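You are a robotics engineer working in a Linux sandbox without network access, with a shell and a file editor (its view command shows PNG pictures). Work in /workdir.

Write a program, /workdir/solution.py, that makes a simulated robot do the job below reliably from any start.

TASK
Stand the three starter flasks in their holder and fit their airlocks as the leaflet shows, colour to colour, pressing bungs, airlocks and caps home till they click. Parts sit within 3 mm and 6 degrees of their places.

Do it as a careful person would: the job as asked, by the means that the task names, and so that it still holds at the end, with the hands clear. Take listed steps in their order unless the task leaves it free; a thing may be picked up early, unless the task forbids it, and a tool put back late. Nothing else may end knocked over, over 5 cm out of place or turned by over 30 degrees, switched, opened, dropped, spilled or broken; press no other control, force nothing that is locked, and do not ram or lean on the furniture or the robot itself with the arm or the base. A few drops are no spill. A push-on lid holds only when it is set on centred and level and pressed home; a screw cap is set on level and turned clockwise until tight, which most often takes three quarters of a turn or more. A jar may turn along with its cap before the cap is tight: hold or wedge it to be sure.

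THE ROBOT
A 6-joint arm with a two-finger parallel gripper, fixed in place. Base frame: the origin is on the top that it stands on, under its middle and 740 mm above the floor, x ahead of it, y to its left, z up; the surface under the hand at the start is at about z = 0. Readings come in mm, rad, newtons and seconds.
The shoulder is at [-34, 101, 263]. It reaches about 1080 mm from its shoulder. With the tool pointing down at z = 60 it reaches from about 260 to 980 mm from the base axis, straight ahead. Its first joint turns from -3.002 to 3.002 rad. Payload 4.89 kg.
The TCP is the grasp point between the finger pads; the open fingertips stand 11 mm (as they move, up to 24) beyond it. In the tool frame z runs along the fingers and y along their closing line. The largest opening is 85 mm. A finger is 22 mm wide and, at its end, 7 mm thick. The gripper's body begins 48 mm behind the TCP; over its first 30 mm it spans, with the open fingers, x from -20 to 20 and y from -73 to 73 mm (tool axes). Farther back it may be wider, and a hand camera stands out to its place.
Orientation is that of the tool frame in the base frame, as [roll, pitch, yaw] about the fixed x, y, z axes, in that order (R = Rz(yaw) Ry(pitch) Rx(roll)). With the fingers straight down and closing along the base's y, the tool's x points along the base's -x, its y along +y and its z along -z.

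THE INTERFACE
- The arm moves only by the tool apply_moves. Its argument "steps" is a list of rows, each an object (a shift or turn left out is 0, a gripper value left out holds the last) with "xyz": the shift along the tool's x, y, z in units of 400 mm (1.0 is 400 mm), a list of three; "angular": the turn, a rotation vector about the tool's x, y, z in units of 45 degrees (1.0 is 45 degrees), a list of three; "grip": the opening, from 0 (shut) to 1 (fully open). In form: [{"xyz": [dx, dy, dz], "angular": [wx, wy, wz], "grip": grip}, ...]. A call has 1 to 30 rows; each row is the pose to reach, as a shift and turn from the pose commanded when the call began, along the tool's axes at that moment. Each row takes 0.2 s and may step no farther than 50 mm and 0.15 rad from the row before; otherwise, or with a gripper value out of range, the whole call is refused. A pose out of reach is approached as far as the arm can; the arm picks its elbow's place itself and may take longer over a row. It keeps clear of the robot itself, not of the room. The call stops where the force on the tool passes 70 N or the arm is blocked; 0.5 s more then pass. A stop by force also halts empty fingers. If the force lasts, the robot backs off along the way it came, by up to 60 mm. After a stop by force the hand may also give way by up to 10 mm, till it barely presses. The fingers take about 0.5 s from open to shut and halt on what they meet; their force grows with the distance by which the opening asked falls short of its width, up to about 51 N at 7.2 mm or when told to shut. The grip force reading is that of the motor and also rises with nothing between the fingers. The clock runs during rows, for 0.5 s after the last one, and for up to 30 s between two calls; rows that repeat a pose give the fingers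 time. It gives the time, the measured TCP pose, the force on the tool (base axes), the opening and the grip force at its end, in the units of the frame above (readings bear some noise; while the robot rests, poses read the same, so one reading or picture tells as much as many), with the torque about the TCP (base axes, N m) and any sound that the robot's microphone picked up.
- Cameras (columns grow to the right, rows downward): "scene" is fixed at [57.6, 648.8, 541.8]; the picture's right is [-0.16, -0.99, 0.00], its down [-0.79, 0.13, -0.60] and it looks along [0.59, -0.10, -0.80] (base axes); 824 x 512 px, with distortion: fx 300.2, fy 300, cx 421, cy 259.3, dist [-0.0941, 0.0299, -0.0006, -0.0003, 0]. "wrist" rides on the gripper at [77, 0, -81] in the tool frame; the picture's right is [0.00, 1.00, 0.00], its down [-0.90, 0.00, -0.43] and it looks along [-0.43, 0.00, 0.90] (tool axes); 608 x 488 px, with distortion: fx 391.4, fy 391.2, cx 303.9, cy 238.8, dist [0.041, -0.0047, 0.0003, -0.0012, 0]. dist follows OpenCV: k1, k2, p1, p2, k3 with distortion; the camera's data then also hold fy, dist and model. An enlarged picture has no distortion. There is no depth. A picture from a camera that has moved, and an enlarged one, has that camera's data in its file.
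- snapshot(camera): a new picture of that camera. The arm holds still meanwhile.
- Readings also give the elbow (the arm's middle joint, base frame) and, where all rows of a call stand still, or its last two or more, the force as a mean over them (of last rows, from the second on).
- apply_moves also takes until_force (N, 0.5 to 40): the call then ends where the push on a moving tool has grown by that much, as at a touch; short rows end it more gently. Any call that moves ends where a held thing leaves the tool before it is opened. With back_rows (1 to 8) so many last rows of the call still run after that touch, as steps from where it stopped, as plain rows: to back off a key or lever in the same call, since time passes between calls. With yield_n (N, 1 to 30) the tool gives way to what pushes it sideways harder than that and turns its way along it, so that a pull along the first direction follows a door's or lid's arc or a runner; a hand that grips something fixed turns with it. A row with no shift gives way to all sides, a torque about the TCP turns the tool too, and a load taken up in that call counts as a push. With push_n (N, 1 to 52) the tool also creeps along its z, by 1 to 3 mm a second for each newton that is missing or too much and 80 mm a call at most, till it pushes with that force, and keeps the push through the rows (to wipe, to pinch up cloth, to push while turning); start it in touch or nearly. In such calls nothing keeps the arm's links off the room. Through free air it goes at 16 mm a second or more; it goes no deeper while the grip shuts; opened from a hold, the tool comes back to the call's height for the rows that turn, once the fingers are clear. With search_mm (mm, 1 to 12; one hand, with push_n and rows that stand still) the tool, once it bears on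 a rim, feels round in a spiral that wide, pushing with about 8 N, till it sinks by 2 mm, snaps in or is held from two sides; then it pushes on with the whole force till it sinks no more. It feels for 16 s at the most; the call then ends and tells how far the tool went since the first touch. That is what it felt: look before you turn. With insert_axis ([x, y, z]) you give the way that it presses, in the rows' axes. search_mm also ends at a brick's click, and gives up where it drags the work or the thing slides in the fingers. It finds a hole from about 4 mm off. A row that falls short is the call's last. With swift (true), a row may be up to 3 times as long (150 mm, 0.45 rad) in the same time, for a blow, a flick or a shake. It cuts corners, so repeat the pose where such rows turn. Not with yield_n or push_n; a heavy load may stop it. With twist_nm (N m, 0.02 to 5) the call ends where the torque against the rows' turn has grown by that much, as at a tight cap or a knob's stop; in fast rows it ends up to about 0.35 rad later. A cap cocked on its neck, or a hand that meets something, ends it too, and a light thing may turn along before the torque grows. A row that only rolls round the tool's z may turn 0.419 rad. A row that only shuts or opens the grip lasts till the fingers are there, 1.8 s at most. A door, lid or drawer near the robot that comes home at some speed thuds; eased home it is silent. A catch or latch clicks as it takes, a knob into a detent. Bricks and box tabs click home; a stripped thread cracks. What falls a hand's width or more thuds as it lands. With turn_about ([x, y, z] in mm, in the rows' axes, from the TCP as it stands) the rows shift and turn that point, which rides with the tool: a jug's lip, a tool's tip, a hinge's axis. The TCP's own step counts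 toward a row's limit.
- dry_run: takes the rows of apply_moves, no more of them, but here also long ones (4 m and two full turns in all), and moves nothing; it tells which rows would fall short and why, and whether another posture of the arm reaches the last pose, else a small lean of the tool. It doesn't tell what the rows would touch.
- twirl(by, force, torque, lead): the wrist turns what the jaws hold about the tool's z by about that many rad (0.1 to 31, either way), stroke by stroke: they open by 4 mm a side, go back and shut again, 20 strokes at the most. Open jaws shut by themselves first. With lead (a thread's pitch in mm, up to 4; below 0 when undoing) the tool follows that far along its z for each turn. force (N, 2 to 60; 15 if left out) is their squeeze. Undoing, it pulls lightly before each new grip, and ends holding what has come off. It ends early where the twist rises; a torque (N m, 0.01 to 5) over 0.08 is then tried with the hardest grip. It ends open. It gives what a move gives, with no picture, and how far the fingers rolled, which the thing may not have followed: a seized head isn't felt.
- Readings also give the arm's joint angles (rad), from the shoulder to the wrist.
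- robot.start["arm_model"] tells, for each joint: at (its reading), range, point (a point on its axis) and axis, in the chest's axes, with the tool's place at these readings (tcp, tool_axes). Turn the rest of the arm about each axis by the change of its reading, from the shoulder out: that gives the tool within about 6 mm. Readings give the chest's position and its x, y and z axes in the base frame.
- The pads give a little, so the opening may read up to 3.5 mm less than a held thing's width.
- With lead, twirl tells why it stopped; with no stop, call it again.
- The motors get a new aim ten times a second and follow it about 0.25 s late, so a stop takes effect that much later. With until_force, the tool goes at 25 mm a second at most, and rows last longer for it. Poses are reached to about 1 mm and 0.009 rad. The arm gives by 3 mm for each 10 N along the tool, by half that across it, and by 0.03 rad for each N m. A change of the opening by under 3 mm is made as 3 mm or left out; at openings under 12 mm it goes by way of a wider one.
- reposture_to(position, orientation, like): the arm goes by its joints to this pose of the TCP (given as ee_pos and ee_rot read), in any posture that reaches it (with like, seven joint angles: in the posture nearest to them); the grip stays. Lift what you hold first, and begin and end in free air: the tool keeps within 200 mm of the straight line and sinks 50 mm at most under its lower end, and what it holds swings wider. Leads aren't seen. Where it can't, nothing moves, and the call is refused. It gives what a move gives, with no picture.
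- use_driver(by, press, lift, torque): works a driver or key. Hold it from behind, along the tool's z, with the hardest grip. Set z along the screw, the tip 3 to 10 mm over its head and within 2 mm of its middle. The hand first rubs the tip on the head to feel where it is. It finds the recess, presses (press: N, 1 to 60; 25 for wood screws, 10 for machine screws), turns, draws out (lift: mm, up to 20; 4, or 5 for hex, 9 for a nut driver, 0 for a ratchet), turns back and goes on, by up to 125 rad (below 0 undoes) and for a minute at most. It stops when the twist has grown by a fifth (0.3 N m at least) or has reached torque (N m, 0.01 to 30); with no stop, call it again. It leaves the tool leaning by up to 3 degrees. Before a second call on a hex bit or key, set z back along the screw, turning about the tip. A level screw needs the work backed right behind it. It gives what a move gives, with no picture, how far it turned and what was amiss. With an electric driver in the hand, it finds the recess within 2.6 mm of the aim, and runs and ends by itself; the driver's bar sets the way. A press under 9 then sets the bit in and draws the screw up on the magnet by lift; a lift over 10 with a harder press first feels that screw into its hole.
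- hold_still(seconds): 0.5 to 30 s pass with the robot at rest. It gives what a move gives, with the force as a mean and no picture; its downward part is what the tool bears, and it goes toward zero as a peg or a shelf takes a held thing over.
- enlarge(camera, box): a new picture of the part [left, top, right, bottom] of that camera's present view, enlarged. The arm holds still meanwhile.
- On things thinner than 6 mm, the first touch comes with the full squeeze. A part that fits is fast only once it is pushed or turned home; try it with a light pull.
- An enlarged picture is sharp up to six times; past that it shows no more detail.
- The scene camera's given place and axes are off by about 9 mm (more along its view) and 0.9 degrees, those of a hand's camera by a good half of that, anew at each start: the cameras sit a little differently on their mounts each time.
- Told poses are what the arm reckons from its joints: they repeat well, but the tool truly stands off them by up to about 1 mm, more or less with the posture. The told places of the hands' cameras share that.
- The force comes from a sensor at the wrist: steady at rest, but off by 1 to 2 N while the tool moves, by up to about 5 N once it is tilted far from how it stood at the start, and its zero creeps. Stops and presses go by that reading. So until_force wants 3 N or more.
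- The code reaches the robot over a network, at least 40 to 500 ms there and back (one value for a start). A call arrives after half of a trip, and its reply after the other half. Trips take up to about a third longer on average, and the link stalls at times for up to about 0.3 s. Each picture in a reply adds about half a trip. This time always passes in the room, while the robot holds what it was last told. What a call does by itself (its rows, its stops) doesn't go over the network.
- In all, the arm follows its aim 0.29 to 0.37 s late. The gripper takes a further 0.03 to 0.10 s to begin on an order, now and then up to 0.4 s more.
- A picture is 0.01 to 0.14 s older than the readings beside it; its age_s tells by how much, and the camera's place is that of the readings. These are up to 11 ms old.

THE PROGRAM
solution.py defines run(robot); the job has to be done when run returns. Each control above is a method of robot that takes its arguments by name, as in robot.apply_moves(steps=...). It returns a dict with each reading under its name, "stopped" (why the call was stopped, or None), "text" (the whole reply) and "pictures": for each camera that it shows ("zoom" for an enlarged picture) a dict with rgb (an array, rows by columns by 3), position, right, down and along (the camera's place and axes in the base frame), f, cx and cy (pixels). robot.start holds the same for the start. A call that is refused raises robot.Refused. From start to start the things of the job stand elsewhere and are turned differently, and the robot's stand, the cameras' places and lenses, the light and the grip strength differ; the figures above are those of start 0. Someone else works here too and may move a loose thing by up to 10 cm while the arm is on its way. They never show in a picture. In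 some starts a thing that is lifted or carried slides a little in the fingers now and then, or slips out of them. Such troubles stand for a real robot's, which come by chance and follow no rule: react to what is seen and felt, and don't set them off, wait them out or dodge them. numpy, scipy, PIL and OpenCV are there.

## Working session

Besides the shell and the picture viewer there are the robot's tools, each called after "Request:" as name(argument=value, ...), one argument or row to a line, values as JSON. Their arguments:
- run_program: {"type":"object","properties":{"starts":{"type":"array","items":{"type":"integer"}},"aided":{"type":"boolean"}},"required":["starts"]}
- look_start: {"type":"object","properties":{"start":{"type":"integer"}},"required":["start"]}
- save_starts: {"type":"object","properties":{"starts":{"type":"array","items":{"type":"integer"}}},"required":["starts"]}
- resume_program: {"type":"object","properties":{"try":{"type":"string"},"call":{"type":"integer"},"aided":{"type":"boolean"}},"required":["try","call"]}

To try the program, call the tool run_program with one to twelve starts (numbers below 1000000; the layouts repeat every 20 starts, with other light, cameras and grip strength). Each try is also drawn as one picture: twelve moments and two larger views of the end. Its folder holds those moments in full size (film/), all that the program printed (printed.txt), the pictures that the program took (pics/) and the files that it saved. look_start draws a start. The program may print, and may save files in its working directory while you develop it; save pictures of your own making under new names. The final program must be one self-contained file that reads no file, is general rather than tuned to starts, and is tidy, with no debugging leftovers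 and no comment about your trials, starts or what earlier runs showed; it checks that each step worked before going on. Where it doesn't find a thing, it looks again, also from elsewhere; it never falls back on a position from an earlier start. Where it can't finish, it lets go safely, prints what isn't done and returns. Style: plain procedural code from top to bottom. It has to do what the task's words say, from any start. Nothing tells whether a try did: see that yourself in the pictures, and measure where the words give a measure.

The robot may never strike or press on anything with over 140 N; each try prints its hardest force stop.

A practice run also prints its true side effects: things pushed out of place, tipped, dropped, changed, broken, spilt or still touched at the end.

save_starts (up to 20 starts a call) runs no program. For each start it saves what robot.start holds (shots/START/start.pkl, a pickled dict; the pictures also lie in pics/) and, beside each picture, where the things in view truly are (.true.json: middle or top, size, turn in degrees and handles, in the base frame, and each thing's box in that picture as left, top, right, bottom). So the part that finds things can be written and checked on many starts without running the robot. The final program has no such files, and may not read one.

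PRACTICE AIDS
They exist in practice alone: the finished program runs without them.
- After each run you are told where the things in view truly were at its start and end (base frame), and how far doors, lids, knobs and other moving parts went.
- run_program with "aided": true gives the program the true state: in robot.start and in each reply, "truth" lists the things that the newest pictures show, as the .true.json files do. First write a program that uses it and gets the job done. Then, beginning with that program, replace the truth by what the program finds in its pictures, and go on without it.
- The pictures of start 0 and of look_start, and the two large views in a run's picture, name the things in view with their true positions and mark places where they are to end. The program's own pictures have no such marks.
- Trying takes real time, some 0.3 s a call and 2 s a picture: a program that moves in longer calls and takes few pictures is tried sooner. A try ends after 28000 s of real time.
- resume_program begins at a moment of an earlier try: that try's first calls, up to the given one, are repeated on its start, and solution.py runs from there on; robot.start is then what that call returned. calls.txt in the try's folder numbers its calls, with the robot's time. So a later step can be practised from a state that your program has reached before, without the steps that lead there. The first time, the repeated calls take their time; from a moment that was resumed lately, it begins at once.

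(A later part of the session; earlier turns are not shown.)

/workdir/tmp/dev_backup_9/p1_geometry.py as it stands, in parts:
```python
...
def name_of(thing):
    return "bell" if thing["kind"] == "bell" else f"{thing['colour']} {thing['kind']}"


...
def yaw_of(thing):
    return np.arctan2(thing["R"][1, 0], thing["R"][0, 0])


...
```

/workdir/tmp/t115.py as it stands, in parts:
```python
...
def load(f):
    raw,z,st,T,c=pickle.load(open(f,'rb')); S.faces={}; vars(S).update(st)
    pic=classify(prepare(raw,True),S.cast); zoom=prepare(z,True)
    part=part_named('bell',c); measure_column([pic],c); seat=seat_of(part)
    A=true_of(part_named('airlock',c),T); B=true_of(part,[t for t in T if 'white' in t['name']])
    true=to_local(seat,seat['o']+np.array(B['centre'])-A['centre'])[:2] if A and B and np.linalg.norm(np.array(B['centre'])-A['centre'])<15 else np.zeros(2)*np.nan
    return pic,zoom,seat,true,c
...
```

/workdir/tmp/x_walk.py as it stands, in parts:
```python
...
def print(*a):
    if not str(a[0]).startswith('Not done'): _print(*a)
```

```bash
cd /workdir && sed -n 1,330p dev/p5_job.py
```

```text
# ---------------------------------------------------------------- looking about

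# Places on the bench, in the holder's axes, whose views together cover it.
BENCH_VIEWS = ((-240, -130), (30, -140), (300, -130), (300, 210), (30, 130), (-240, 210))
SEEN = 0.3  # the least likeness of a part that is where it is thought to be


def view(target, distance, earlier=(), along=None):
    """A list with a picture of a place, taken from another side than the earlier ones; empty if there is no way."""
    sides = [unit(camera(pic)[0] - target) for pic in earlier]
    for nearness in (1, 0.8):
        try:
            travel(*viewpoint(target, nearness * distance, sides, along))
        except Trouble:
            continue
        return [take_picture()]
    return []


def view_bench(earlier=()):
    places = [to_world(S.holder, (x, y, 0)) for x, y in BENCH_VIEWS]
    pics = []
    while places:
        nearest = int(np.argmin([np.linalg.norm(place - S.p) for place in places]))
        pics += view(places.pop(nearest), 480, earlier)
    return pics


def locate_holder():
    """Find the holder from afar, with either camera and from ever higher up, and then from close by."""
    for attempt in range(6):
        name = ("scene", "wrist")[attempt % 2]
        slide(np.r_[S.p[:2], max(S.p[2], 360 + 20 * attempt)], step=ROW_MM)
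        far = classify(prepare(S.robot.snapshot(camera=name)["pictures"][name], name == "wrist"), S.cast)
        fit, S.holder = find_holder([far])
        if fit > 0.1:
            adjust([far], [on_table(S.holder)], (4, 3, 2))
            close = view(S.holder["o"], 480)
            fit, S.holder = find_holder(close or [far], cell=5.0)
            if fit > 0.25:
                adjust(close or [far], [on_table(S.holder, 20)], (14, 8, 4) if close else (4, 3, 2))
                return close
    raise Trouble("the holder was not found")


def calibrate_camera(pics):
    """Find how the camera sits on the hand from views of the holder; begin anew from other guesses while few edges fit."""
    first, fits = dict(S.holder), []
    for attempt in range(10):
        S.mount = S.random.normal(size=6) * MOUNT_DOUBT * (attempt > 0)
        S.holder.update(first)
        fitting = adjust(pics, [on_table(S.holder)], (22, 14, 8, 6, 3, 2), calibrate=True)[0]
        fits.append((fitting, S.mount, dict(S.holder)))
        if fitting > 180 * len(pics):
            break
    _, S.mount, S.holder = max(fits, key=lambda fit: fit[0])
    S.mount_slack = 2.0


def survey():
    """Find the holder, the parts and the fixtures, and how the camera sits on the hand."""
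    close = locate_holder()
    S.doubt = 15.0
    wide = view_bench()
    for _ in range(2):
        close += view(S.holder["o"], 340, close)
    pics = wide + close
    if len(pics) < 2:
        raise Trouble("the arm could not look over the bench")
    table = top_view(pics, [chroma(pic) for pic in pics], to_world(S.holder, grid_of((-380, -300), (400, 180), 0, 10.0)))
    S.cast = np.median(table.reshape(-1, 2), 0) - TABLE_CHROMA
    for pic in pics:
        classify(pic, S.cast)
    calibrate_camera(pics)
    find_fixtures(pics)
    S.parts = [dict(new_thing(kind, colour, S.holder["o"], np.eye(3)), state="lost", failures=0, moves=0)
               for kind in ("flask", "bung", "cap", "airlock", "bell") for colour in COLOURS]
    found = [part for part in S.parts if find_part(pics, part)]
    adjust(pics, [on_table(S.holder)] + [at_rest(part) for part in found], (4, 3, 2), calibrate=True)
    if len(found) < len(S.parts):
        pics += view_bench(wide)
        for part in S.parts:
            if part["state"] == "lost":
                find_part(pics, part)
    S.keep_out, S.doubt = BENCH_GEAR, 0.0


def look_along(part):
    """See which way round a bell or a cap is, from one of its ends."""
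    if part["kind"] in ("bell", "cap"):
        for pic in view(middle_of(part), 280, along=axis_of(part)):
            adjust([pic], [at_rest(part)], (10, 5, 3, 2))
            tell_ends(pic, part)


def search(part, fallen=True):
    """Look for a part round the place where it was, on its seat if it was over that, and then all over the bench."""
    last, part["state"] = middle_of(part), "lost"
    pics = []
    for distance in (400, 340, 440):
        pics += view(last * (1, 1, 0), distance, pics)
        if len(pics) > 1 and find_part(pics, part, last, fallen):
            break
    else:
        over_seat = np.linalg.norm(to_local(seat_of(part), last)[:2]) < 50
        if not (over_seat and find_on_seat(part) or find_part(view_bench(pics) + pics, part, None, True)):
            raise Trouble("it was not found")
    if part["state"] == "fitted":
        centre_bell(part)
    else:
        look_along(part)


def shows_bell(pics, seat):
    """Whether the white top of a bell shows inside an airlock; it stands out most in blue light."""
    light = [[sample(pic["rgb"], project(pic, to_world(seat, circle(r, length_of(seat), 24)))[None])[..., 2] for pic in pics]
             for r in (7.5, 15)]
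    return np.median(light[0]) > 1.19 * np.median(light[1])


def bell_offset(part):
    """How far a bell stands off the middle of its airlock, in an enlarged view down that; None if it doesn't show."""
    seat = seat_of(part)
    for pic in view(on_axis(seat, 50), 200, along=axis_of(seat)):
        box = np.tile(project(pic, on_axis(seat, 50)), 2) + (-65, -52, 65, 52)
        box = np.clip(box, 0, np.tile(pic["outside"].shape[::-1], 2)).astype(int).tolist()
        zoom = prepare(S.robot.enlarge(camera="wrist", box=box)["pictures"]["zoom"], True)
        rim = find_circles(zoom, seat, ((17.05, ENTRY["bell"], 1),), 25)[1]
        fit, top = find_circles(zoom, dict(seat, o=seat["o"] + rim), ((9, 42, 1), (11, 40, 1), (8, 42, -1), (10, 41, -1)), 8)
        if fit > 0.95:
            for thing in column(part["colour"]):
                thing["o"] = thing["o"] + rim
            return top
    return None


def find_on_seat(part):
    """See whether a part has dropped onto its own seat."""
    if part["kind"] == "flask" or part_named(STEPS[STEPS.index(part["kind"]) - 1], part["colour"])["state"] != "fitted":
        return False
    seat = seat_of(part)
    pics = view(on_axis(seat, length_of(seat)), 240)
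    if part["kind"] == "bell":
        part.update(seat, state="fitted" if pics and shows_bell(pics, seat) else "lost")
    elif pics:
        pics += view(middle_of(seat), 240, pics)
        part.update(seat, o=on_axis(seat, ENTRY[part["kind"]] / 2), state="seated")
        adjust(pics, [freedom([part], part["o"], seat["R"], (1, 1, 6), (0.05, 0.05, 0))], (16, 8, 4, 2))
        if weigh(*likeness(pics, part)) < SEEN:
            part["state"] = "lost"
    return part["state"] != "lost"


def look_again(part, sightings=1):
    """See in a new picture whether a loose part is still where it was seen, and else find it anew.

    The more often it was seen there, the less likeness it takes to believe that."""
    pics, before = [take_picture()], dict(part)

    def has_stayed():
        return all(np.linalg.norm(on_axis(part, h) - on_axis(before, h)) < 5 for h in (0, length_of(part)))

    adjust(pics, [at_rest(part)], (12, 6, 3, 2))
    if weigh(*likeness(pics, part)) < SEEN - 0.12 * sightings * has_stayed():
        part.update(before)
        fallen = part["kind"] != "airlock" and not is_upright(part)
        if fallen or not find_part(pics, part, middle_of(part)):
            search(part, fallen)
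            return False
    if has_stayed():
        tell_ends(pics[0], part)
    return has_stayed()


def measure_column(pics, colour, lean=0.003):
    parts = column(colour)
    adjust(pics, [freedom(parts, parts[0]["o"], np.eye(3), (0.7, 0.7, 0.2), (lean, lean, 0))], (8, 4, 2, 2))


def look_at_load(part, goal):
    """Measure in one picture how the held part sits in the fingers and where the things stand that it goes into.

    That it has slid down or swung between the fingers is believed only where this fits the picture clearly better."""
    pics, start, grip = [take_picture()], dict(part), on_axis(part, S.grasp["height"])
    down_the_neck = part["kind"] == "flask" and unit(camera(pics[0])[0] - grip) @ axis_of(part) > 0.9  # shows no height
    slid, swung = 0 if down_the_neck else 0.92, 0.95 if S.grasp["tries"] > 1 else 0.77
    fits = []
    for drop, swing, belief in ((0, 0, 1), (5, 0, slid), (10, 0, slid), (2, 0.14, swung), (2, -0.14, swung)):
        pivot, twist, shift = grip - drop * UP, turn(swing * S.R[:, 1]), 3 if drop else 1.5
        part.update(o=pivot + twist @ (start["o"] - grip), R=twist @ start["R"])
        group = freedom([part], pivot, S.R, (shift, 0.5, shift), (0.005, 0.06 if swing else 0.005, 0.005))
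        fits.append((belief * (adjust(pics, [group], (12, 6, 3, 2))[0] + 20), dict(part)))
    part.update(max(fits, key=lambda fit: fit[0])[1])
    S.grasp.update(o=(part["o"] - S.p) @ S.R, R=S.R.T @ part["R"])
    if goal["state"] == "fitted" and part["kind"] != "flask":
        measure_column(pics, part["colour"])


# ---------------------------------------------------------------- handling

GIVE = np.array([0.2, 0.2, 0.4])  # mm for each N, along the tool's axes
ENTRY = {"flask": 16.0, "bung": 20.0, "airlock": 28.0, "bell": 60.0, "cap": 9.0}  # how far a part goes into or over its seat
PLAY = {"bung": 2.0, "airlock": 1.1, "cap": 0.9}  # how far off its seat a part still finds its way
PRESS = 62.0  # the hardest push for a click


def fills_hand(grasp):
    return max(grasp["width"] - 12, 4) < S.width < grasp["width"] + 5


def check_hold():
    if not fills_hand(S.grasp):
        raise Trouble("it slipped from the fingers")


def back_off():
    """Leave the close quarters that the hand has gone into."""
    way, S.way_out = S.way_out, None
    if way is not None:
        slide(S.aim_p + way, step=17)


def pick_up(part, goals):
    """Take a part in a grasp that suits one of the goals; gives that goal."""
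    for sightings in range(1, 7):
        plan = plan_move(part, goals)
        if plan is None:
            raise Trouble("there is no room to take it")
        grasp, pick, goal = plan
        p, R = hand_pose(part, grasp, pick["spin"])
        S.opening = pick["opening"]
        travel(p + pick["away"], R)
        if look_again(part, sightings):
            break
    else:
        raise Trouble("it is not where it was seen")
    p, R = hand_pose(part, grasp, pick["spin"])
    steer(p + 0.5 * pick["away"], R, step=18)
    S.way_out = pick["away"]
    if not steer(p, R, until_force=8):
        raise Trouble("the fingers met something")
    set_opening(0)
    if not fills_hand(grasp):
        set_opening(pick["opening"])
        raise Trouble("the fingers did not take it")
    shift, twist = (p - S.p) @ S.R * (1, 0, 1), turn(turn_vector(S.R.T @ R) * (0, 1, 0))  # the pads set the rest right
    S.grasp = dict(grasp, o=twist @ grasp["o"] + shift, R=twist @ grasp["R"], tries=0, origin=dict(part))
    S.held, S.way_out, part["state"] = part, HOVER * pick["out"], "held"
    back_off()
    check_hold()
    return goal


def bring(pose, *heights, **options):
    """Take the held part straight to one height over a pose after the other, with the least turn of the hand."""
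    R = align(axis_of(S.held), axis_of(pose)) @ S.R
    out = axis_of(pose) if pose["state"] == "fitted" else UP
    poses = [(S.aim_p, S.aim_R)]
    for height in heights:
        p = pose["o"] + height * out - R @ S.grasp["o"]
        poses += straight(*poses[-1], p + S.aim_p - S.p, R @ S.R.T @ S.aim_R, 20)
    return send(poses[1:], **options)


def carry(part, goal):
    """Bring the held part over its goal, true to it by sight; gives the pose at which to let go, and the way off."""
    S.grasp["tries"] += 1
    for _ in range(4 if goal["state"] == "fitted" else 1):
        pose = release_pose(S.grasp, seat_of(part) if goal["state"] == "fitted" else goal)
        place = plan_reach(part, pose, S.grasp)
        if place is None:
            raise Trouble("there is no room to put it down")
        p, R = hand_pose(pose, S.grasp, place["spin"])
        travel(p + HOVER * place["out"], R)
        check_hold()
        before = part["o"]
        look_at_load(part, goal)
        if np.linalg.norm(part["o"] - before) < 5:
            break
    S.way_out = HOVER * place["out"]
    return release_pose(S.grasp, seat_of(part) if goal["state"] == "fitted" else goal), place


def height_over(pose):
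    return (S.held["o"] - pose["o"]) @ axis_of(pose)


def press(axis, rest):
    """Press along an axis, harder step by step and with no force across it, till it clicks."""
    for force in np.linspace(0, PRESS, 9)[1:]:
        if S.clicked or not slide(S.aim_p + S.R @ (GIVE * ((S.force - rest - force * axis) @ S.R))):
            break


def feel_in(part, seat):
    """Lower the held part into its seat. Where it meets the rim, try the likeliest spot that is left."""
    entry, play = ENTRY[part["kind"]], PLAY[part["kind"]]
    grid = grid_of((-8, -4), (8.1, 4.1), 0, 1 / 3).reshape(-1, 3)
    chances = np.exp(-np.linalg.norm(grid / (1.5, 0.8, 1), axis=1))  # the fingers hold it truest along their closing line
    nearby = np.exp(-(np.linalg.norm(grid[:, None] - grid, axis=-1) / play) ** 4)
    spots = seat["o"] + grid[:, :2] @ [np.cross(S.R[:, 1], axis_of(seat)), S.R[:, 1]]
    for _ in range(12):
        spot = dict(seat, o=spots[np.argmax(nearby @ chances)])
        bring(spot, height_over(seat) + 1.5, height_over(seat) + 1, -6, until_force=5)
        check_hold()
        if S.clicked or height_over(seat) < entry - 4:
            return
        if height_over(seat) > entry + 6:
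            break
        chances *= 1 - 0.9 * nearby[np.linalg.norm(spots - part["o"], axis=1).argmin()]
    raise Trouble("it did not go in")


def settle(seat):
    """A flask has sixteen flats and sinks deepest at one turn for each: set it down at several turns to find that.

    Where it has to lean, its foot is swung to the pocket's wall on the low side as it goes down."""
    axis, pivot, p, R = axis_of(seat), S.held["o"], S.aim_p, S.aim_R
    swing = turn(0.35 * np.cross(axis, UP))

    def height_at(spin, deepest):
        twist = turn(spin * axis)
        turned, lifted = pivot + twist @ (p - pivot), S.aim_p + (p - S.aim_p) @ axis * axis
        send([(lifted, S.aim_R)] * 2 + straight(lifted, S.aim_R, turned, twist @ R, 20)
             + [(turned - depth * axis, twist @ R) for depth in (0, 7, 12)]
             + [(turned - depth * axis, swing @ twist @ R) for depth in (13, 15, 18, deepest, deepest)])
        check_hold()
        return height_over(seat)
```

```bash
cd /workdir && sed -n 330,610p dev/p5_job.py; cat dev/dev.py
```

```text
        return height_over(seat)

    for sweep in range(3):
        spins, heights = (np.array([-3, -1, 1, 3]) + sweep % 2) * np.pi / 64, []
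        for spin in spins:
            heights.append(height_at(spin, 19))
            if axis[2] > 0.999 and len(heights) > 1 and max(heights[-2:]) < min(heights[-2:] + [1]) + 0.4:
                return  # twice it came down equally far: it stands on the pocket's floor
        for spin in (np.angle(-np.array(heights) @ np.exp(16j * spins)) / 16, spins[np.argmin(heights)]):
            if height_at(spin, 21) < min(heights) + 0.5:
                return


def hang_bell(part, pose):
    """Lower a bell into its airlock and true it up there: it lands without a hop only if it falls square.

    The hand turns in coarse steps, so it is rocked a little till it comes to rest true."""
    if not (bring(seat_of(part), ENTRY["bell"] + 4, 40, until_force=4) and bring(pose, 3, until_force=4)):
        return
    for attempt in range(30):
        error = np.cross(axis_of(part), axis_of(pose))
        if np.linalg.norm(error) < 0.0012 + 0.0001 * attempt:
            break
        R = turn(error / (1.5 + attempt / 2)) @ S.aim_R
        send([(S.aim_p, turn(0.03 * unit(S.random.normal(size=3))) @ R), (S.aim_p, R)])
    slide(S.aim_p + pose["o"] - part["o"], until_force=4)


def walk_bell(part, offset, shift):
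    """Shift a bell in its airlock as one walks a barrel: the edge of one fingertip tips it and turns it about its rim."""
    seat, opening = seat_of(part), 30.0
    axis, lean = axis_of(seat), turn([0, np.pi, 0]) @ turn([-0.05, 0, 0])
    start = dict(seat, o=seat["o"] - shift / 2, R=np.array([unit(shift), np.cross(axis, unit(shift)), axis]).T)
    touch = dict(part, o=(0, opening / 2, fingertip(opening)) + lean @ (0, 4.3, -length_of(part)), R=lean, width=opening)
    way = plan_reach(part, start, touch, np.array([0, np.pi])) or plan_reach(part, start, touch)
    if way is None:
        raise Trouble("there is no room to centre it")
    p, R = hand_pose(start, touch, way["spin"])
    aside = unit(np.cross(np.cross(R[:, 1], axis), axis))  # the way in which it is tipped
    S.opening = opening
    travel(p + HOVER * axis, R)
    steer(p + 22 * axis, R)
    rest, S.way_out = S.force, HOVER * axis
    if steer(p + 5 * axis, R, until_force=3) and steer(p + axis, R, until_force=3):
        for _ in range(9):
            if (S.force - rest) @ axis < 2:
                slide(S.aim_p - 0.7 * axis)
        rim, p, R = seat["o"] + offset + 11 * aside, S.aim_p + 1.6 * aside, S.aim_R
        twists = turn(np.outer((0, 0.25, 0.5, 0.75, 1, 1), np.cross(shift, aside) @ axis / 11 * axis))
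        send([(p - 0.8 * aside, R)] + [(rim + twist @ (p - rim), twist @ R) for twist in twists])
        slide(S.aim_p - 1.6 * aside + 1.5 * axis, step=0.7)
    back_off()


def centre_bell(part):
    """A bell lies loose in its airlock: bring it to the middle if it has landed well off that."""
    for _ in range(6):
        offset = bell_offset(part)
        if offset is None or np.linalg.norm(offset) < 2.2:
            return
        walk_bell(part, offset, -2.7 * unit(offset))
    raise Trouble("it may stand off the middle of its airlock")


def lower():
    """Lower the held part plumb till it touches."""
    slide(S.aim_p - (to_world(S.held, skin(S.held))[:, 2].min() + 8) * UP, step=17, until_force=4)


def let_go(place):
    """Open the fingers and draw back."""
    S.held["state"] = "loose"
    S.held = S.grasp = None
    set_opening(place["opening"])
    S.way_out = place["away"]
    back_off()


def check_column(part):
    """See that a part stands where it belongs, on a flask that stands in its pocket."""
    kind, part["state"] = part["kind"], "fitted"
    pics, expected = [take_picture()], middle_of(part)
    measure_column(pics, part["colour"], {"flask": 0.008, "bung": 0.02}.get(kind, 0.003))
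    if kind == "flask" and np.linalg.norm(middle_of(part) - expected) > min(3 + part["failures"], 6):
        part["state"] = "loose"
        raise Trouble("it does not stand well in its pocket")
    if not (shows_bell(pics, part) if kind == "bell" else colour_shown(pics[0], part) > 0.2):
        part["state"] = "loose"
        raise Trouble("it is not to be seen in its place")


def fit(part):
    """Take a part to its seat, press it home and check it."""
    kind = part["kind"]
    if S.held is None:
        pick_up(part, [seat_of(part)])
    seat, place = carry(part, seat_of(part))
    bring(seat_of(part), ENTRY[kind] + 5)
    rest, S.clicked = S.force, False
    if kind == "bell":
        hang_bell(part, seat)
    elif kind == "flask":
        if not bring(seat, ENTRY[kind] + 4, ENTRY[kind] - 5, until_force=8):
            raise Trouble("it did not go in")
        bring(seat, ENTRY[kind])
        settle(seat)
    else:
        feel_in(part, seat)
        press(axis_of(seat), rest)
    if kind != "bell":
        slide(S.p)  # ease off without dragging it aside
    check_hold()
    if kind == "bell" and height_over(seat) > 4:
        raise Trouble("it did not go in")
    let_go(place)
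    part.update(seat_of(part), state="seated")
    if kind in ("flask", "bell") or S.clicked:
        check_column(part)
    if kind == "bell":
        centre_bell(part)


def press_down(part):
    """Press a part that rests on its seat home with the fingertips."""
    seat = seat_of(part)
    pushes = grasps_for(part, [(HOLDS[part["kind"]][0][0], length_of(part), 0, (0, 12, 24, 36, 48), 0)])
    ways = [(push, way) for push in pushes if (way := plan_reach(part, seat, push))]
    if not ways:
        raise Trouble("there is no room to press it")
    push, way = min(ways, key=lambda pair: pair[0]["cost"] + pair[1]["cost"])
    p, R = hand_pose(seat, push, way["spin"])
    S.opening = 25.0
    travel(p + HOVER * axis_of(seat), R)
    rest, S.clicked, S.way_out = S.force, False, way["away"]
    steer(p - 5 * axis_of(seat), R, until_force=5)
    press(axis_of(seat), rest)
    slide(S.p + 6 * axis_of(seat))
    back_off()
    if not S.clicked:
        raise Trouble("it did not click")
    part.update(seat)
    check_column(part)


def move_aside(part):
    """Put a part down on a free spot of the table, or else back where it was taken from."""
    spots = free_spots(part)
    if S.held is None:
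        spots = [pick_up(part, spots)]
    ways = [(spot, dict(spot, o=spot["o"] + lift * UP)) for lift in (0, 10) for spot in spots + [S.grasp["origin"]]]
    spot, over = next((way for way in ways if plan_reach(part, way[1], S.grasp)), ways[0])
    _, place = carry(part, over)
    if angle_between(axis_of(part), axis_of(spot)) < 0.15:  # the hand has no room to follow a wider swing
        bring(spot, 26)
    lower()
    check_hold()
    let_go(place)
    part.update(spot, failures=part["failures"], moves=part["moves"] + 1)
    look_again(part)
    look_along(part)


def make_room(part):
    """Move a part aside if that is easy, and else the nearest loose one that can be taken."""
    part["failures"] += 1
    gaps = [(distance_to(part, to_world(other, skin(other))).min(), other) for other in S.parts
            if other["state"] == "loose" and other is not part and other["moves"] < 2]
    neighbours = [(other, np.inf) for gap, other in sorted(gaps, key=lambda pair: pair[0]) if gap < 70]
    for other, most in [(part, 140)] + neighbours + [(part, np.inf)]:
        if plan_move(other, free_spots(other), most) is not None:
            return move_aside(other)
    raise Trouble("there is no room to take it")


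def recover(part):
    """After a step has failed, get the hand clear; a part that it doesn't hold has to be looked for anew."""
    if S.held is not None and not fills_hand(S.grasp):
        part, S.held, S.grasp = S.held, None, None
        S.way_out = 40 * UP
    back_off()
    if S.held is None and part["state"] not in ("seated", "fitted"):
        part["state"] = "lost"


# ---------------------------------------------------------------- the job

TRIES = 10
FAULTS = (Trouble, ValueError, cv2.error)  # a measurement can also fail for want of anything to measure


def begin(robot):
    S.robot, S.held, S.grasp, S.way_out, S.clicked, S.opening = robot, None, None, None, False, 85.0
    S.fixtures, S.parts, S.faces = [], [], {}
    S.keep_out, S.doubt = BENCH_GEAR + UNSEEN, 35.0  # the doubt about where the wall is
    S.mount, S.mount_slack, S.cast = np.zeros(6), 7.0, np.zeros(2)
    S.random = np.random.default_rng(0)
    note(robot.start)
    S.aim_p, S.aim_R = S.p, S.R
    wrist = robot.start["pictures"]["wrist"]
    S.camera_place = (np.array(wrist["position"]) - S.p) @ S.R
    S.camera_axes = turn(turn_vector(np.array([wrist["right"], wrist["down"], wrist["along"]]) @ S.R))


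def given_up(part):
    """Whether this part, or one that goes under it, has failed too often."""
    return any(other["colour"] == part["colour"] and other["state"] != "fitted" and other["failures"] >= TRIES
               and STEPS.index(other["kind"]) <= STEPS.index(part["kind"]) for other in S.parts)


def next_part():
    """The part to fit next: of the first step that isn't done, the one whose seat is farthest off."""
    for kind in STEPS:
        waiting = [part for part in S.parts if part["kind"] == kind and part["state"] != "fitted" and not given_up(part)]
        if waiting:
            return max(waiting, key=lambda part: (part["state"] in ("held", "seated"), np.linalg.norm(seat_of(part)["o"][:2])))
    return None


def work():
    """Fit one part after the other, and deal with whatever comes between."""
    for _ in range(100):
        part = next_part()
        if part is None and S.held is None or S.held is not None and S.held["failures"] > TRIES + 2:
            return
        lost = [other for other in S.parts if other["state"] == "lost" and not given_up(other)]
        blocking = [other for other in S.parts if other["state"] == "loose" and other["failures"] < TRIES
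                    and is_in_the_way(other)]
        if S.held is not None:
            again = S.held is part and not blocking and S.grasp["tries"] < 3 and S.grasp["firm"]
            part, action = S.held, fit if again else move_aside
        elif lost:
            part, action = lost[0], search
        elif part["state"] == "seated":
            action = press_down
        elif blocking:
            part, action = blocking[0], make_room
        else:
            plan = plan_move(part, [seat_of(part)], np.inf if part["failures"] else 200)
            action = make_room if plan is None or part["failures"] % 5 == 4 else fit
        try:
            action(part)
        except FAULTS as trouble:
            print(f"{name_of(part)}: {trouble}")
            part["failures"] += 1
            recover(part)


def finish():
    """Set down whatever is still held, take the hand clear and look the work over."""
    if S.held is not None:
        lower()
        let_go({"opening": 70, "away": -STAND_OFF * S.R[:, 2]})
    pics = view(on_axis(S.holder, 150), 430)
    if not pics:
        slide(S.aim_p + 100 * UP)
    for colour in COLOURS:
        if pics and column(colour):
            measure_column(pics, colour)
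            top = max(column(colour), key=lambda part: part["o"][2])
            if colour_shown(pics[0], top) < 0.2:
                top["state"] = "lost"


def run(robot):
    begin(robot)
    try:
        survey()
        work()
    except FAULTS as trouble:
        print(f"Stopped: {trouble}.")
    if S.parts:
        finish()
    left = [f"{colour} {kind}" for kind in STEPS for colour in COLOURS
            if not S.parts or part_named(kind, colour)["state"] != "fitted"]
    print("Not done: " + ", ".join(left) if left else "All three flasks stand in the holder with their airlocks fitted.")


# ================================================================ development hooks (not part of the final program)
import pickle, time, os, copy
np.set_printoptions(precision=1, suppress=True, linewidth=200)
D = types.SimpleNamespace(calls=0, truth=[], n=0, verbose=VERBOSE)
NAMES = {'flask': 'taped flask', 'bung': 'bung', 'airlock': 'banded airlock', 'bell': 'white airlock bell', 'cap': 'dust cap'}

class Proxy:
    def __init__(self, robot): self.r = robot; self.start = robot.start; self.Refused = robot.Refused
    def __getattr__(self, name):
        def call(**kw):
            D.calls += 1
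            reply = getattr(self.r, name)(**kw)
            if reply.get('truth') and name == 'snapshot': D.truth = reply['truth']
            if name == 'snapshot': D.raw = reply['pictures'].get('wrist')
            if 'leant' in reply.get('text', ''): say(0, '  LEANT', D.calls, [l for l in reply['text'].split('\n') if 'leant' in l])
            return reply
        return call

def state():
    return copy.deepcopy({k: v for k, v in vars(S).items() if k not in ('robot', 'reply', 'faces')})

def true_of(part):
    c = [t for t in D.truth if NAMES[part['kind']] in t['name'] and (part['kind'] == 'bell' or part['colour'] in t['name'])]
    return min(c, key=lambda t: np.linalg.norm(t['centre'] - middle_of(part))) if c else None

def err(part):
    t = true_of(part)
    a = axis_of(part)
    return f"[{name_of(part)} est {middle_of(part)} tilt {np.degrees(np.arccos(np.clip(a[2], -1, 1))):.1f}" + (f" err {middle_of(part) - t['centre']} true tilt {t['tilt']} z {t['foot_top_z']}]" if t else "]")

def wrap(name, before=None, after=None):
    old = globals()[name]
    def new(*a, **k):
        if before: before(*a, **k)
        out = old(*a, **k)
        if after: after(out, *a, **k)
        return out
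    globals()[name] = new

def say(level, *a):
    text = ' '.join(str(x) for x in a)
    if level <= D.verbose: print(text)
    with open('full.txt', 'a') as f: f.write(text + '\n')

def on_picture(pic):
    D.n += 1
    os.makedirs('log', exist_ok=True)
    pickle.dump((D.raw, state(), D.truth), open(f'log/p{D.calls:04d}.pkl', 'wb'))

def checkpoint(tag):
    def f(part, *a):
        os.makedirs('log', exist_ok=True)
        pickle.dump(state(), open(f'log/c{D.calls:04d}.pkl', 'wb'))
        say(1, f"== {tag} {name_of(part)} {part['colour']} call {D.calls} t {S.reply['time']} cpu {time.process_time():.0f}")
    return f

def on_send(ok, poses, **k):
    extra = f" h {S.held['o']}" if S.held is not None else ''
    say(3, f"    {D.calls} t{S.reply['time']} n{len(poses)} {k or ''} p {S.p} off {S.p - S.aim_p} F {S.force} T {np.array(S.reply['torque']).round(2).tolist()} w {S.width}{extra} {S.reply.get('heard') or ''} {(S.reply['stopped'] or '')[:60]}")

def on_plan(plan, part, goals, *a):
    if plan is None: say(2, '  plan: none for', name_of(part)); return
    g, pick, goal = plan
    say(2, f"  plan {name_of(part)}: lean {np.degrees(np.arctan2(-g['R'][0, 2], -g['R'][2, 2])):.0f} lowest {g['lowest']} cost {g['cost']:.0f}+{pick['cost']:.0f} open {pick['opening']} away {pick['away']}")

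wrap('take_picture', after=on_picture)
wrap('fit', before=checkpoint('fit'), after=lambda out, part: say(1, '  done', 'clicked' if S.clicked else 'NO CLICK', err(part)))
wrap('move_aside', before=checkpoint('aside'), after=lambda out, part: say(1, '  done', err(part)))
wrap('send', after=on_send)
wrap('plan_move', after=on_plan)
wrap('look_again', after=lambda out, part, *a: say(2, f'  look {D.calls}: moved {0 if out else 99}', err(part)))
wrap('look_at_load', before=lambda part, goal: setattr(D, 'g', dict(S.grasp)),
     after=lambda out, part, goal: say(2, f'  load {D.calls}: shift', on_axis(S.grasp, S.grasp['height']) - on_axis(D.g, D.g['height']), 'turn', np.degrees(turn_vector(S.grasp['R'] @ D.g['R'].T)), err(part), *[err(c) for c in column(part['colour'])[-1:]]))
wrap('survey', after=lambda out: say(1, 'survey', S.holder['o'], S.mount[:3], np.degrees(S.mount[3:]), [f['kind'] for f in S.fixtures], 'lost', [name_of(p) for p in S.parts if p['state'] == 'lost']))
wrap('search', before=lambda part, *a: say(1, '  SEARCH', name_of(part), D.calls))

wrap('recover', before=lambda part: say(1, '  RECOVER', name_of(part), D.calls, S.p, S.width))
wrap('press_down', before=checkpoint('press'))
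_run = run
def run(robot):
    robot = Proxy(robot)
    if RESUME:
        D.calls = int(RESUME[-8:-4])
        S.robot, S.faces = robot, {}
        st = pickle.load(open(RESUME, 'rb'))
        vars(S).update(st[1] if isinstance(st, tuple) else st)
        p, R = S.p, S.R
        S.reply = dict(robot.start)
        (experiment if "experiment" in globals() else lambda: (work(), finish()))()
    else:
        _run(robot)

def on_finish(out):
    for t in D.truth:
        if 'flask' in t['name']:
            c = t['name'].split()[0]
            say(0, 'END', c, 'tilt', t['tilt'], t['foot_top_z'], 'centre in holder', to_local(S.holder, np.array(t['centre'])) - (pocket_x(c), 0, 0), 'est', to_local(S.holder, middle_of(part_named('flask', c))) - (pocket_x(c), 0, 0))
    say(0, 'cpu', round(time.process_time()))
wrap('finish', after=on_finish)

def on_settle(out, seat):
    say(1, '  settled', D.calls, 'height', round(height_over(seat), 2))
wrap('settle', after=on_settle)

def on_hang(out, part, pose):
    say(1, '  hung', D.calls - D.hang, 'calls, tilt mrad', round(1000 * angle_between(axis_of(part), axis_of(pose)), 1), 'off', part['o'] - pose['o'])
wrap('hang_bell', before=lambda *a: setattr(D, 'hang', D.calls), after=on_hang)

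def on_offset(out, part):
    t, a = true_of(part), true_of(part_named('airlock', part['colour']))
    true = t and a and np.array(t['centre']) - a['centre'] - 8 * axis_of(seat_of(part))
    if getattr(D, 'walk', None) is not None and out is not None:
        off, shift, R = D.walk
        F = np.array([unit(shift), unit(np.cross(axis_of(seat_of(part)), shift))]).T
        say(1, '  WALK', part['colour'], 'from', off @ F, 'moved', (out - off) @ F, 'finger y at', round(np.degrees(np.arctan2(*(R[:, 1] @ F)))), 'F', D.force)
    D.walk = None
    say(1, '  OFFSET', part['colour'], D.calls, out, None if out is None else round(np.linalg.norm(out), 1), 'true', true)
wrap('bell_offset', after=on_offset)
wrap('walk_bell', after=lambda out, part, offset, shift: setattr(D, 'walk', (offset, shift, S.R)))
wrap('slide', before=lambda *a, **k: k.get('step') == 0.7 and setattr(D, 'force', S.force))
D.force = None
```

```bash
cd /workdir && cat tmp/t97.py; python tmp/t97.py 103; ls runs | tail -20; cat tmp/lib.py
```

```text
exec(open('/workdir/tmp/lib.py').read())
import glob
def true_holder(H):
    yaw=np.round(yaw_of(H)/(np.pi/2))*np.pi/2; R=turn(yaw*UP); off=R@(-10,7.25,0)
    return dict(H,R=R,o=np.round((H['o']-off)/50)*50+off)
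if __name__=='__main__':
  res={k:[] for k in ('red','blue','H','bellred','bellblue','bellyellow')}
  for run in sorted(sum([glob.glob('runs/'+a+'_*') for a in sys.argv[1:]],[])):
    fs=sorted(glob.glob(run+'/log/p*.pkl'))
    if not fs: continue
    raw,st,T=pickle.load(open(fs[-1],'rb')); H=true_holder(st['holder'])
    res['H'].append(np.r_[to_local(H,st['holder']['o'])[:2],np.degrees(turn_vector(st['holder']['R']@H['R'].T))[2]])
    for c in COLOURS:
        P=[np.array(t['centre'],float) for t in T if t['name'].startswith(c) and t['centre'][2]>72]
        if len(P)<4: continue
        if c!='yellow': res[c].append(to_local(H,np.mean(P,0))[:2]-(pocket_x(c),0))
        B=[np.array(t['centre'],float) for t in T if 'white airlock bell' in t['name'] and np.linalg.norm(t['centre']-P[2])<20]
        if B: res['bell'+c].append(((B[0]-(P[2]+(P[3]-P[2])*8/44))@H['R'])[:2])
  for k,v in res.items():
    v=np.array(v); print(k,len(v),v.mean(0),v.std(0),'norms',np.sort(np.linalg.norm(v[:,:2],axis=1))[-14:])
  print(np.array(sorted(res['red'],key=lambda v:-np.linalg.norm(v)))[:12].T)
red 6 [ 0.67 -0.42] [1.37 0.9 ] norms [1.03 1.03 1.03 1.03 2.46 3.09]
blue 6 [0.33 0.92] [0.94 1.34] norms [0.25 0.25 0.75 1.03 2.93 3.4 ]
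H 6 [0.21 0.63 0.03] [0.68 1.35 0.05] norms [0.34 0.44 0.82 1.03 2.67 2.68]
bellred 6 [-0.17 -0.17] [0.69 0.69] norms [0.   1.   1.   1.   1.   1.41]
bellblue 6 [ 0.   -0.17] [0.82 0.37] norms [0.   0.   1.   1.   1.   1.41]
bellyellow 5 [ 0.89 -0.44] [0.46 1.59] norms [1.52 1.59 1.87 2.12 2.41]
[[ 3.    1.   -1.    1.    1.   -1.  ]
 [ 0.75 -2.25 -0.25 -0.25 -0.25 -0.25]]
099_start1081
099_start1083
099_start1084
100_start1085
100_start1086
100_start1089
100_start1092
101_start1085
101_start1086
101_start1092
102_start1085
102_start1086
102_start1092
102_start1093
103_start1094
103_start1095
103_start1098
103_start1099
103_start1100
103_start1104
import sys,time,pickle,os
os.chdir('/workdir')
for f in ('p1_geometry','p2_motion','p3_vision','p4_plan','p5_job'): exec(compile(open(f'dev/{f}.py').read(),f'dev/{f}.py','exec'))
np.set_printoptions(precision=2,suppress=True,linewidth=200)
def reset():
    S.camera_place=np.array([76.9,-.05,-80.2]); S.camera_axes=np.array([[0,1,0],[-.9027,0,-.4303],[-.4303,0,.9027]])
    S.doubt=0; S.held=S.grasp=None; S.clicked=False; S.opening=85.
    S.fixtures, S.parts, S.faces, S.keep_out = [], [], {}, BENCH_GEAR + UNSEEN
    S.mount, S.mount_slack, S.cast = np.zeros(6), 7.0, np.zeros(2)
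    S.random = np.random.default_rng(0)
PAL=np.array([(0,0,255),(0,255,255),(255,80,0),(255,255,255),(0,120,0),(200,0,200),(0,255,0)],np.uint8)
def overlay(pic,things=None,k=1):
    numbers,faces,looks=draw(pic,known_things() if things is None else things)
    L=cv2.resize(looks[numbers].astype(np.uint8),None,fx=k,fy=k,interpolation=0)
    im=cv2.resize(np.clip(pic['rgb'][:,:,::-1],0,255).astype(np.uint8),None,fx=k,fy=k,interpolation=cv2.INTER_CUBIC)
    e=(cv2.morphologyEx(L,cv2.MORPH_GRADIENT,np.ones((2,2)))>0)
    im[e]=(0,255,0)
    return im
def maps_im(pic):
    return np.clip(pic['maps'][...,:4]@PAL[:4].astype(np.float32)+0.25*pic['rgb'][:,:,::-1],0,255).astype(np.uint8)
def mont(ims,n,path='tmp/a.png',size=None):
    ims=[cv2.resize(i,size) if size else i for i in ims]
    while len(ims)%n: ims.append(np.zeros_like(ims[0]))
    cv2.imwrite(path,np.vstack([np.hstack(ims[i:i+n]) for i in range(0,len(ims),n)]))
S.doubt=0
NAMES={'flask':'taped flask','bung':'bung','airlock':'banded airlock','bell':'bell','cap':'dust cap'}
def true_of(part,T):
    c=[t for t in T if NAMES[part['kind']] in t['name'] and (part['kind']=='bell' or part['colour'] in t['name'])]
    return min(c,key=lambda t:np.linalg.norm(t['centre']-middle_of(part))) if c else None
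def from_truth(T):
    out={}
    for t in T:
        for k,n in NAMES.items():
            if n in t['name'] and (k!='bell' or 'white' in t['name']):
                c=t['name'].split()[0]; c='red' if c=='white' else c
                if k=='airlock':
                    if t['tilt']!=90 or t['centre'][2]!=17: continue
                    a=level(np.radians(t['yaw']-90))
                else:
                    if t['tilt']>0: continue
                    a=UP
                p=new_thing(k,c,np.array(t['centre'])-a*OUTLINE[k][0][-1]/2,align(UP,a)); p['flat']=True
                out[(t['name'],tuple(t['centre']))]=p
    return list(out.values())
def load_run(run):
    reset(); L=pickle.load(open(f'runs/{run}/log.pkl','rb')); pics=[]; T=[]
    for tag,raw,S.p,S.R,S.width,tr in L:
        pics.append(prepare(raw,tag!='scene')); T+=tr or []
    fit,S.holder=find_holder(pics[:1]); pics=pics[2:]
    grid=to_world(S.holder,grid_of((-380,-300),(400,180),0,10.))
    S.cast=np.median(top_view(pics,[chroma(p) for p in pics],grid).reshape(-1,2),0)-TABLE_CHROMA
    for p in pics: classify(p,S.cast)
    o=S.holder['o']
    fit,S.holder=find_holder(pics,o[:2]-260,o[:2]+260,4.)
    adjust(pics,[on_table(S.holder)],(14,10,6,3,2),True); S.mount_slack=2
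    return pics,T
def load_pic(run,call):
    raw,st,T=pickle.load(open(f'runs/{run}/log/p{call:04d}.pkl','rb'))
    S.faces={}; vars(S).update(st)
    return classify(prepare(raw,True),S.cast),T
def crop(im,pic,P,half,k):
    c=(project(pic,P)*k).astype(int); h=int(half*k)
    im=cv2.copyMakeBorder(im,h,h,h,h,cv2.BORDER_CONSTANT)
    c=np.clip(c,0,np.array(im.shape[1::-1])-2*h)
    return im[c[1]:c[1]+2*h,c[0]:c[0]+2*h]
def rgb_im(pic,k=1): return cv2.resize(np.clip(pic['rgb'][:,:,::-1],0,255).astype(np.uint8),None,fx=k,fy=k,interpolation=cv2.INTER_CUBIC)
def fine_overlay(pic,things,k=4,reach=None):
    im=rgb_im(pic,k)
    for thing,look,outline,pts in outlines(pic,things):
        cv2.polylines(im,[np.round(((outline+0.5)*k-0.5)*16).astype(np.int32)],True,(0,255,0) if look<BARE else (0,140,0),1,cv2.LINE_AA,4)
    if reach:
        pts,n,off=find_edges(pic,draw(pic,known_things()),things,reach)
        for p in project(pic,pts)+n*off[:,None]: cv2.circle(im,tuple(np.round(((p+0.5)*k-0.5)*16).astype(int).tolist()),24,(255,0,255),-1,cv2.LINE_AA,4)
    return im
def load_zoom(run,call):
    raw,st,T=pickle.load(open(f'runs/{run}/log/z{call:04d}.pkl','rb'))
    S.faces={}; vars(S).update(st)
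    return raw,T
```

```bash
cd /workdir && cat > tmp/t120.py <<'EOF'
exec(open('/workdir/tmp/lib.py').read())
import glob
for run in sys.argv[1:]:
    print(run)
    last={}
    for f in sorted(glob.glob(f'runs/{run}/log/p*.pkl')):
        raw,st,T=pickle.load(open(f,'rb'))
        for t in T:
            if 'flask' in t['name'] and abs(t['centre'][2]-77)<4:
                key=(tuple(t['centre']),t['tilt'],t.get('yaw'))
                if last.get(t['name'])!=key:
                    last[t['name']]=key
                    held=st['held'] and name_of(st['held'])
                    print(' ',f[-8:-4],t['name'][:6],key,t['foot_top_z'],'held',held,'H',st['holder']['o'], np.degrees(yaw_of(st['holder'])).round(2))
EOF
python tmp/t120.py 103_start1100 103_start1095; grep -n "END" runs/103*/full.txt
```

```text
103_start1100
  0053 blue t ((190.0, 598.0, 76.0), 0, -56.0) [6.0, 146.0] held None H [190.4  491.29  -0.  ] 90.12
  0073 yellow ((189.0, 494.0, 79.0), 5, -31.0) [5.0, 153.0] held None H [190.4  491.29  -0.  ] 90.12
  0123 red ta ((191.0, 383.0, 76.0), 0, -63.0) [6.0, 146.0] held None H [190.4  491.29  -0.  ] 90.12
  0157 yellow ((190.0, 494.0, 79.0), 4, -31.0) [4.0, 153.0] held None H [190.4  491.29  -0.  ] 90.12
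  0190 blue t ((190.0, 599.0, 76.0), 0, -56.0) [6.0, 146.0] held None H [190.4  491.29  -0.  ] 90.12
  0207 yellow ((190.0, 494.0, 78.0), 4, -31.0) [4.0, 153.0] held None H [190.4  491.29  -0.  ] 90.12
  0343 yellow ((190.0, 495.0, 78.0), 4, -31.0) [4.0, 153.0] held None H [190.4  491.29  -0.  ] 90.12
  0362 red ta ((193.0, 381.0, 76.0), 0, -63.0) [6.0, 146.0] held None H [190.4  491.29  -0.  ] 90.12
103_start1095
  0051 blue t ((240.0, 649.0, 76.0), 0, -150.0) [6.0, 146.0] held None H [240.18 540.73   0.  ] 90.09
  0071 yellow ((238.0, 544.0, 78.0), 5, 102.0) [4.0, 153.0] held None H [240.18 540.73   0.  ] 90.09
  0088 red ta ((240.0, 433.0, 76.0), 0, -43.0) [6.0, 146.0] held None H [240.18 540.73   0.  ] 90.09
  0107 blue t ((240.0, 650.0, 76.0), 0, -149.0) [6.0, 146.0] held None H [240.18 540.73   0.  ] 90.09
  0124 yellow ((239.0, 545.0, 78.0), 5, 102.0) [4.0, 153.0] held None H [240.18 540.73   0.  ] 90.09
  0163 blue t ((240.0, 650.0, 76.0), 0, -150.0) [6.0, 146.0] held None H [240.18 540.73   0.  ] 90.09
  0186 yellow ((239.0, 545.0, 78.0), 4, 103.0) [4.0, 152.0] held None H [240.18 540.73   0.  ] 90.09
  0208 red ta ((241.0, 434.0, 76.0), 0, -43.0) [6.0, 146.0] held None H [240.18 540.73   0.  ] 90.09
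  0456 red ta ((242.0, 435.0, 76.0), 0, -43.0) [6.0, 146.0] held None H [240.18 540.73   0.  ] 90.09
runs/103_start1094/full.txt:381:END red tilt 0 [6.0, 146.0] centre in holder [ 1.  -1.2 76. ] est [-0.  -2.4 76.2]
runs/103_start1094/full.txt:382:END yellow tilt 4 [4.0, 153.0] centre in holder [ 4.   1.8 78. ] est [ 3.4  1.1 78.4]
runs/103_start1094/full.txt:383:END blue tilt 0 [6.0, 146.0] centre in holder [ 0.   0.8 76. ] est [-0.1  0.1 75.8]
runs/103_start1095/full.txt:460:END red tilt 0 [6.0, 146.0] centre in holder [ 2.3 -1.6 76. ] est [ 2.  -0.2 75.8]
runs/103_start1095/full.txt:461:END yellow tilt 4 [4.0, 152.0] centre in holder [ 4.3  1.2 78. ] est [ 4.2  1.7 78.3]
runs/103_start1095/full.txt:462:END blue tilt 0 [6.0, 146.0] centre in holder [ 1.3  0.  76. ] est [ 0.9  0.9 75.7]
runs/103_start1098/full.txt:533:END red tilt 0 [6.0, 146.0] centre in holder [ 1.3 -0.5 76. ] est [ 0.3  0.3 76. ]
runs/103_start1098/full.txt:534:END yellow tilt 5 [4.0, 153.0] centre in holder [ 4.3  1.5 79. ] est [ 3.2  0.8 78.8]
runs/103_start1098/full.txt:535:END blue tilt 0 [6.0, 146.0] centre in holder [ 0.3  0.6 76. ] est [-0.2  0.6 75.9]
runs/103_start1099/full.txt:444:END red tilt 0 [6.0, 146.0] centre in holder [ 0.6  0.1 76. ] est [ 0.4 -0.4 75.1]
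runs/103_start1099/full.txt:445:END yellow tilt 4 [4.0, 153.0] centre in holder [ 2.7  2.  78. ] est [ 3.   2.  78.5]
runs/103_start1099/full.txt:446:END blue tilt 0 [6.0, 146.0] centre in holder [-1.4 -0.  76. ] est [-0.4 -0.1 75.6]
runs/103_start1100/full.txt:455:END red tilt 0 [6.0, 146.0] centre in holder [-2.3 -2.4 76. ] est [-1.3 -2.5 76.2]
runs/103_start1100/full.txt:456:END yellow tilt 4 [4.0, 153.0] centre in holder [ 3.7  0.4 78. ] est [ 4.6  0.4 78.3]
runs/103_start1100/full.txt:457:END blue tilt 0 [6.0, 146.0] centre in holder [-0.3  0.2 76. ] est [ 0.6  0.3 76.2]
runs/103_start1104/full.txt:418:END red tilt 0 [6.0, 146.0] centre in holder [-0.2 -0.2 76. ] est [-1.8 -0.3 74.2]
runs/103_start1104/full.txt:419:END yellow tilt 4 [4.0, 153.0] centre in holder [ 3.8  1.8 78. ] est [ 3.   2.2 77. ]
runs/103_start1104/full.txt:420:END blue tilt 0 [6.0, 146.0] centre in holder [ 0.8 -0.2 76. ] est [ 0.4  0.  74.1]
```

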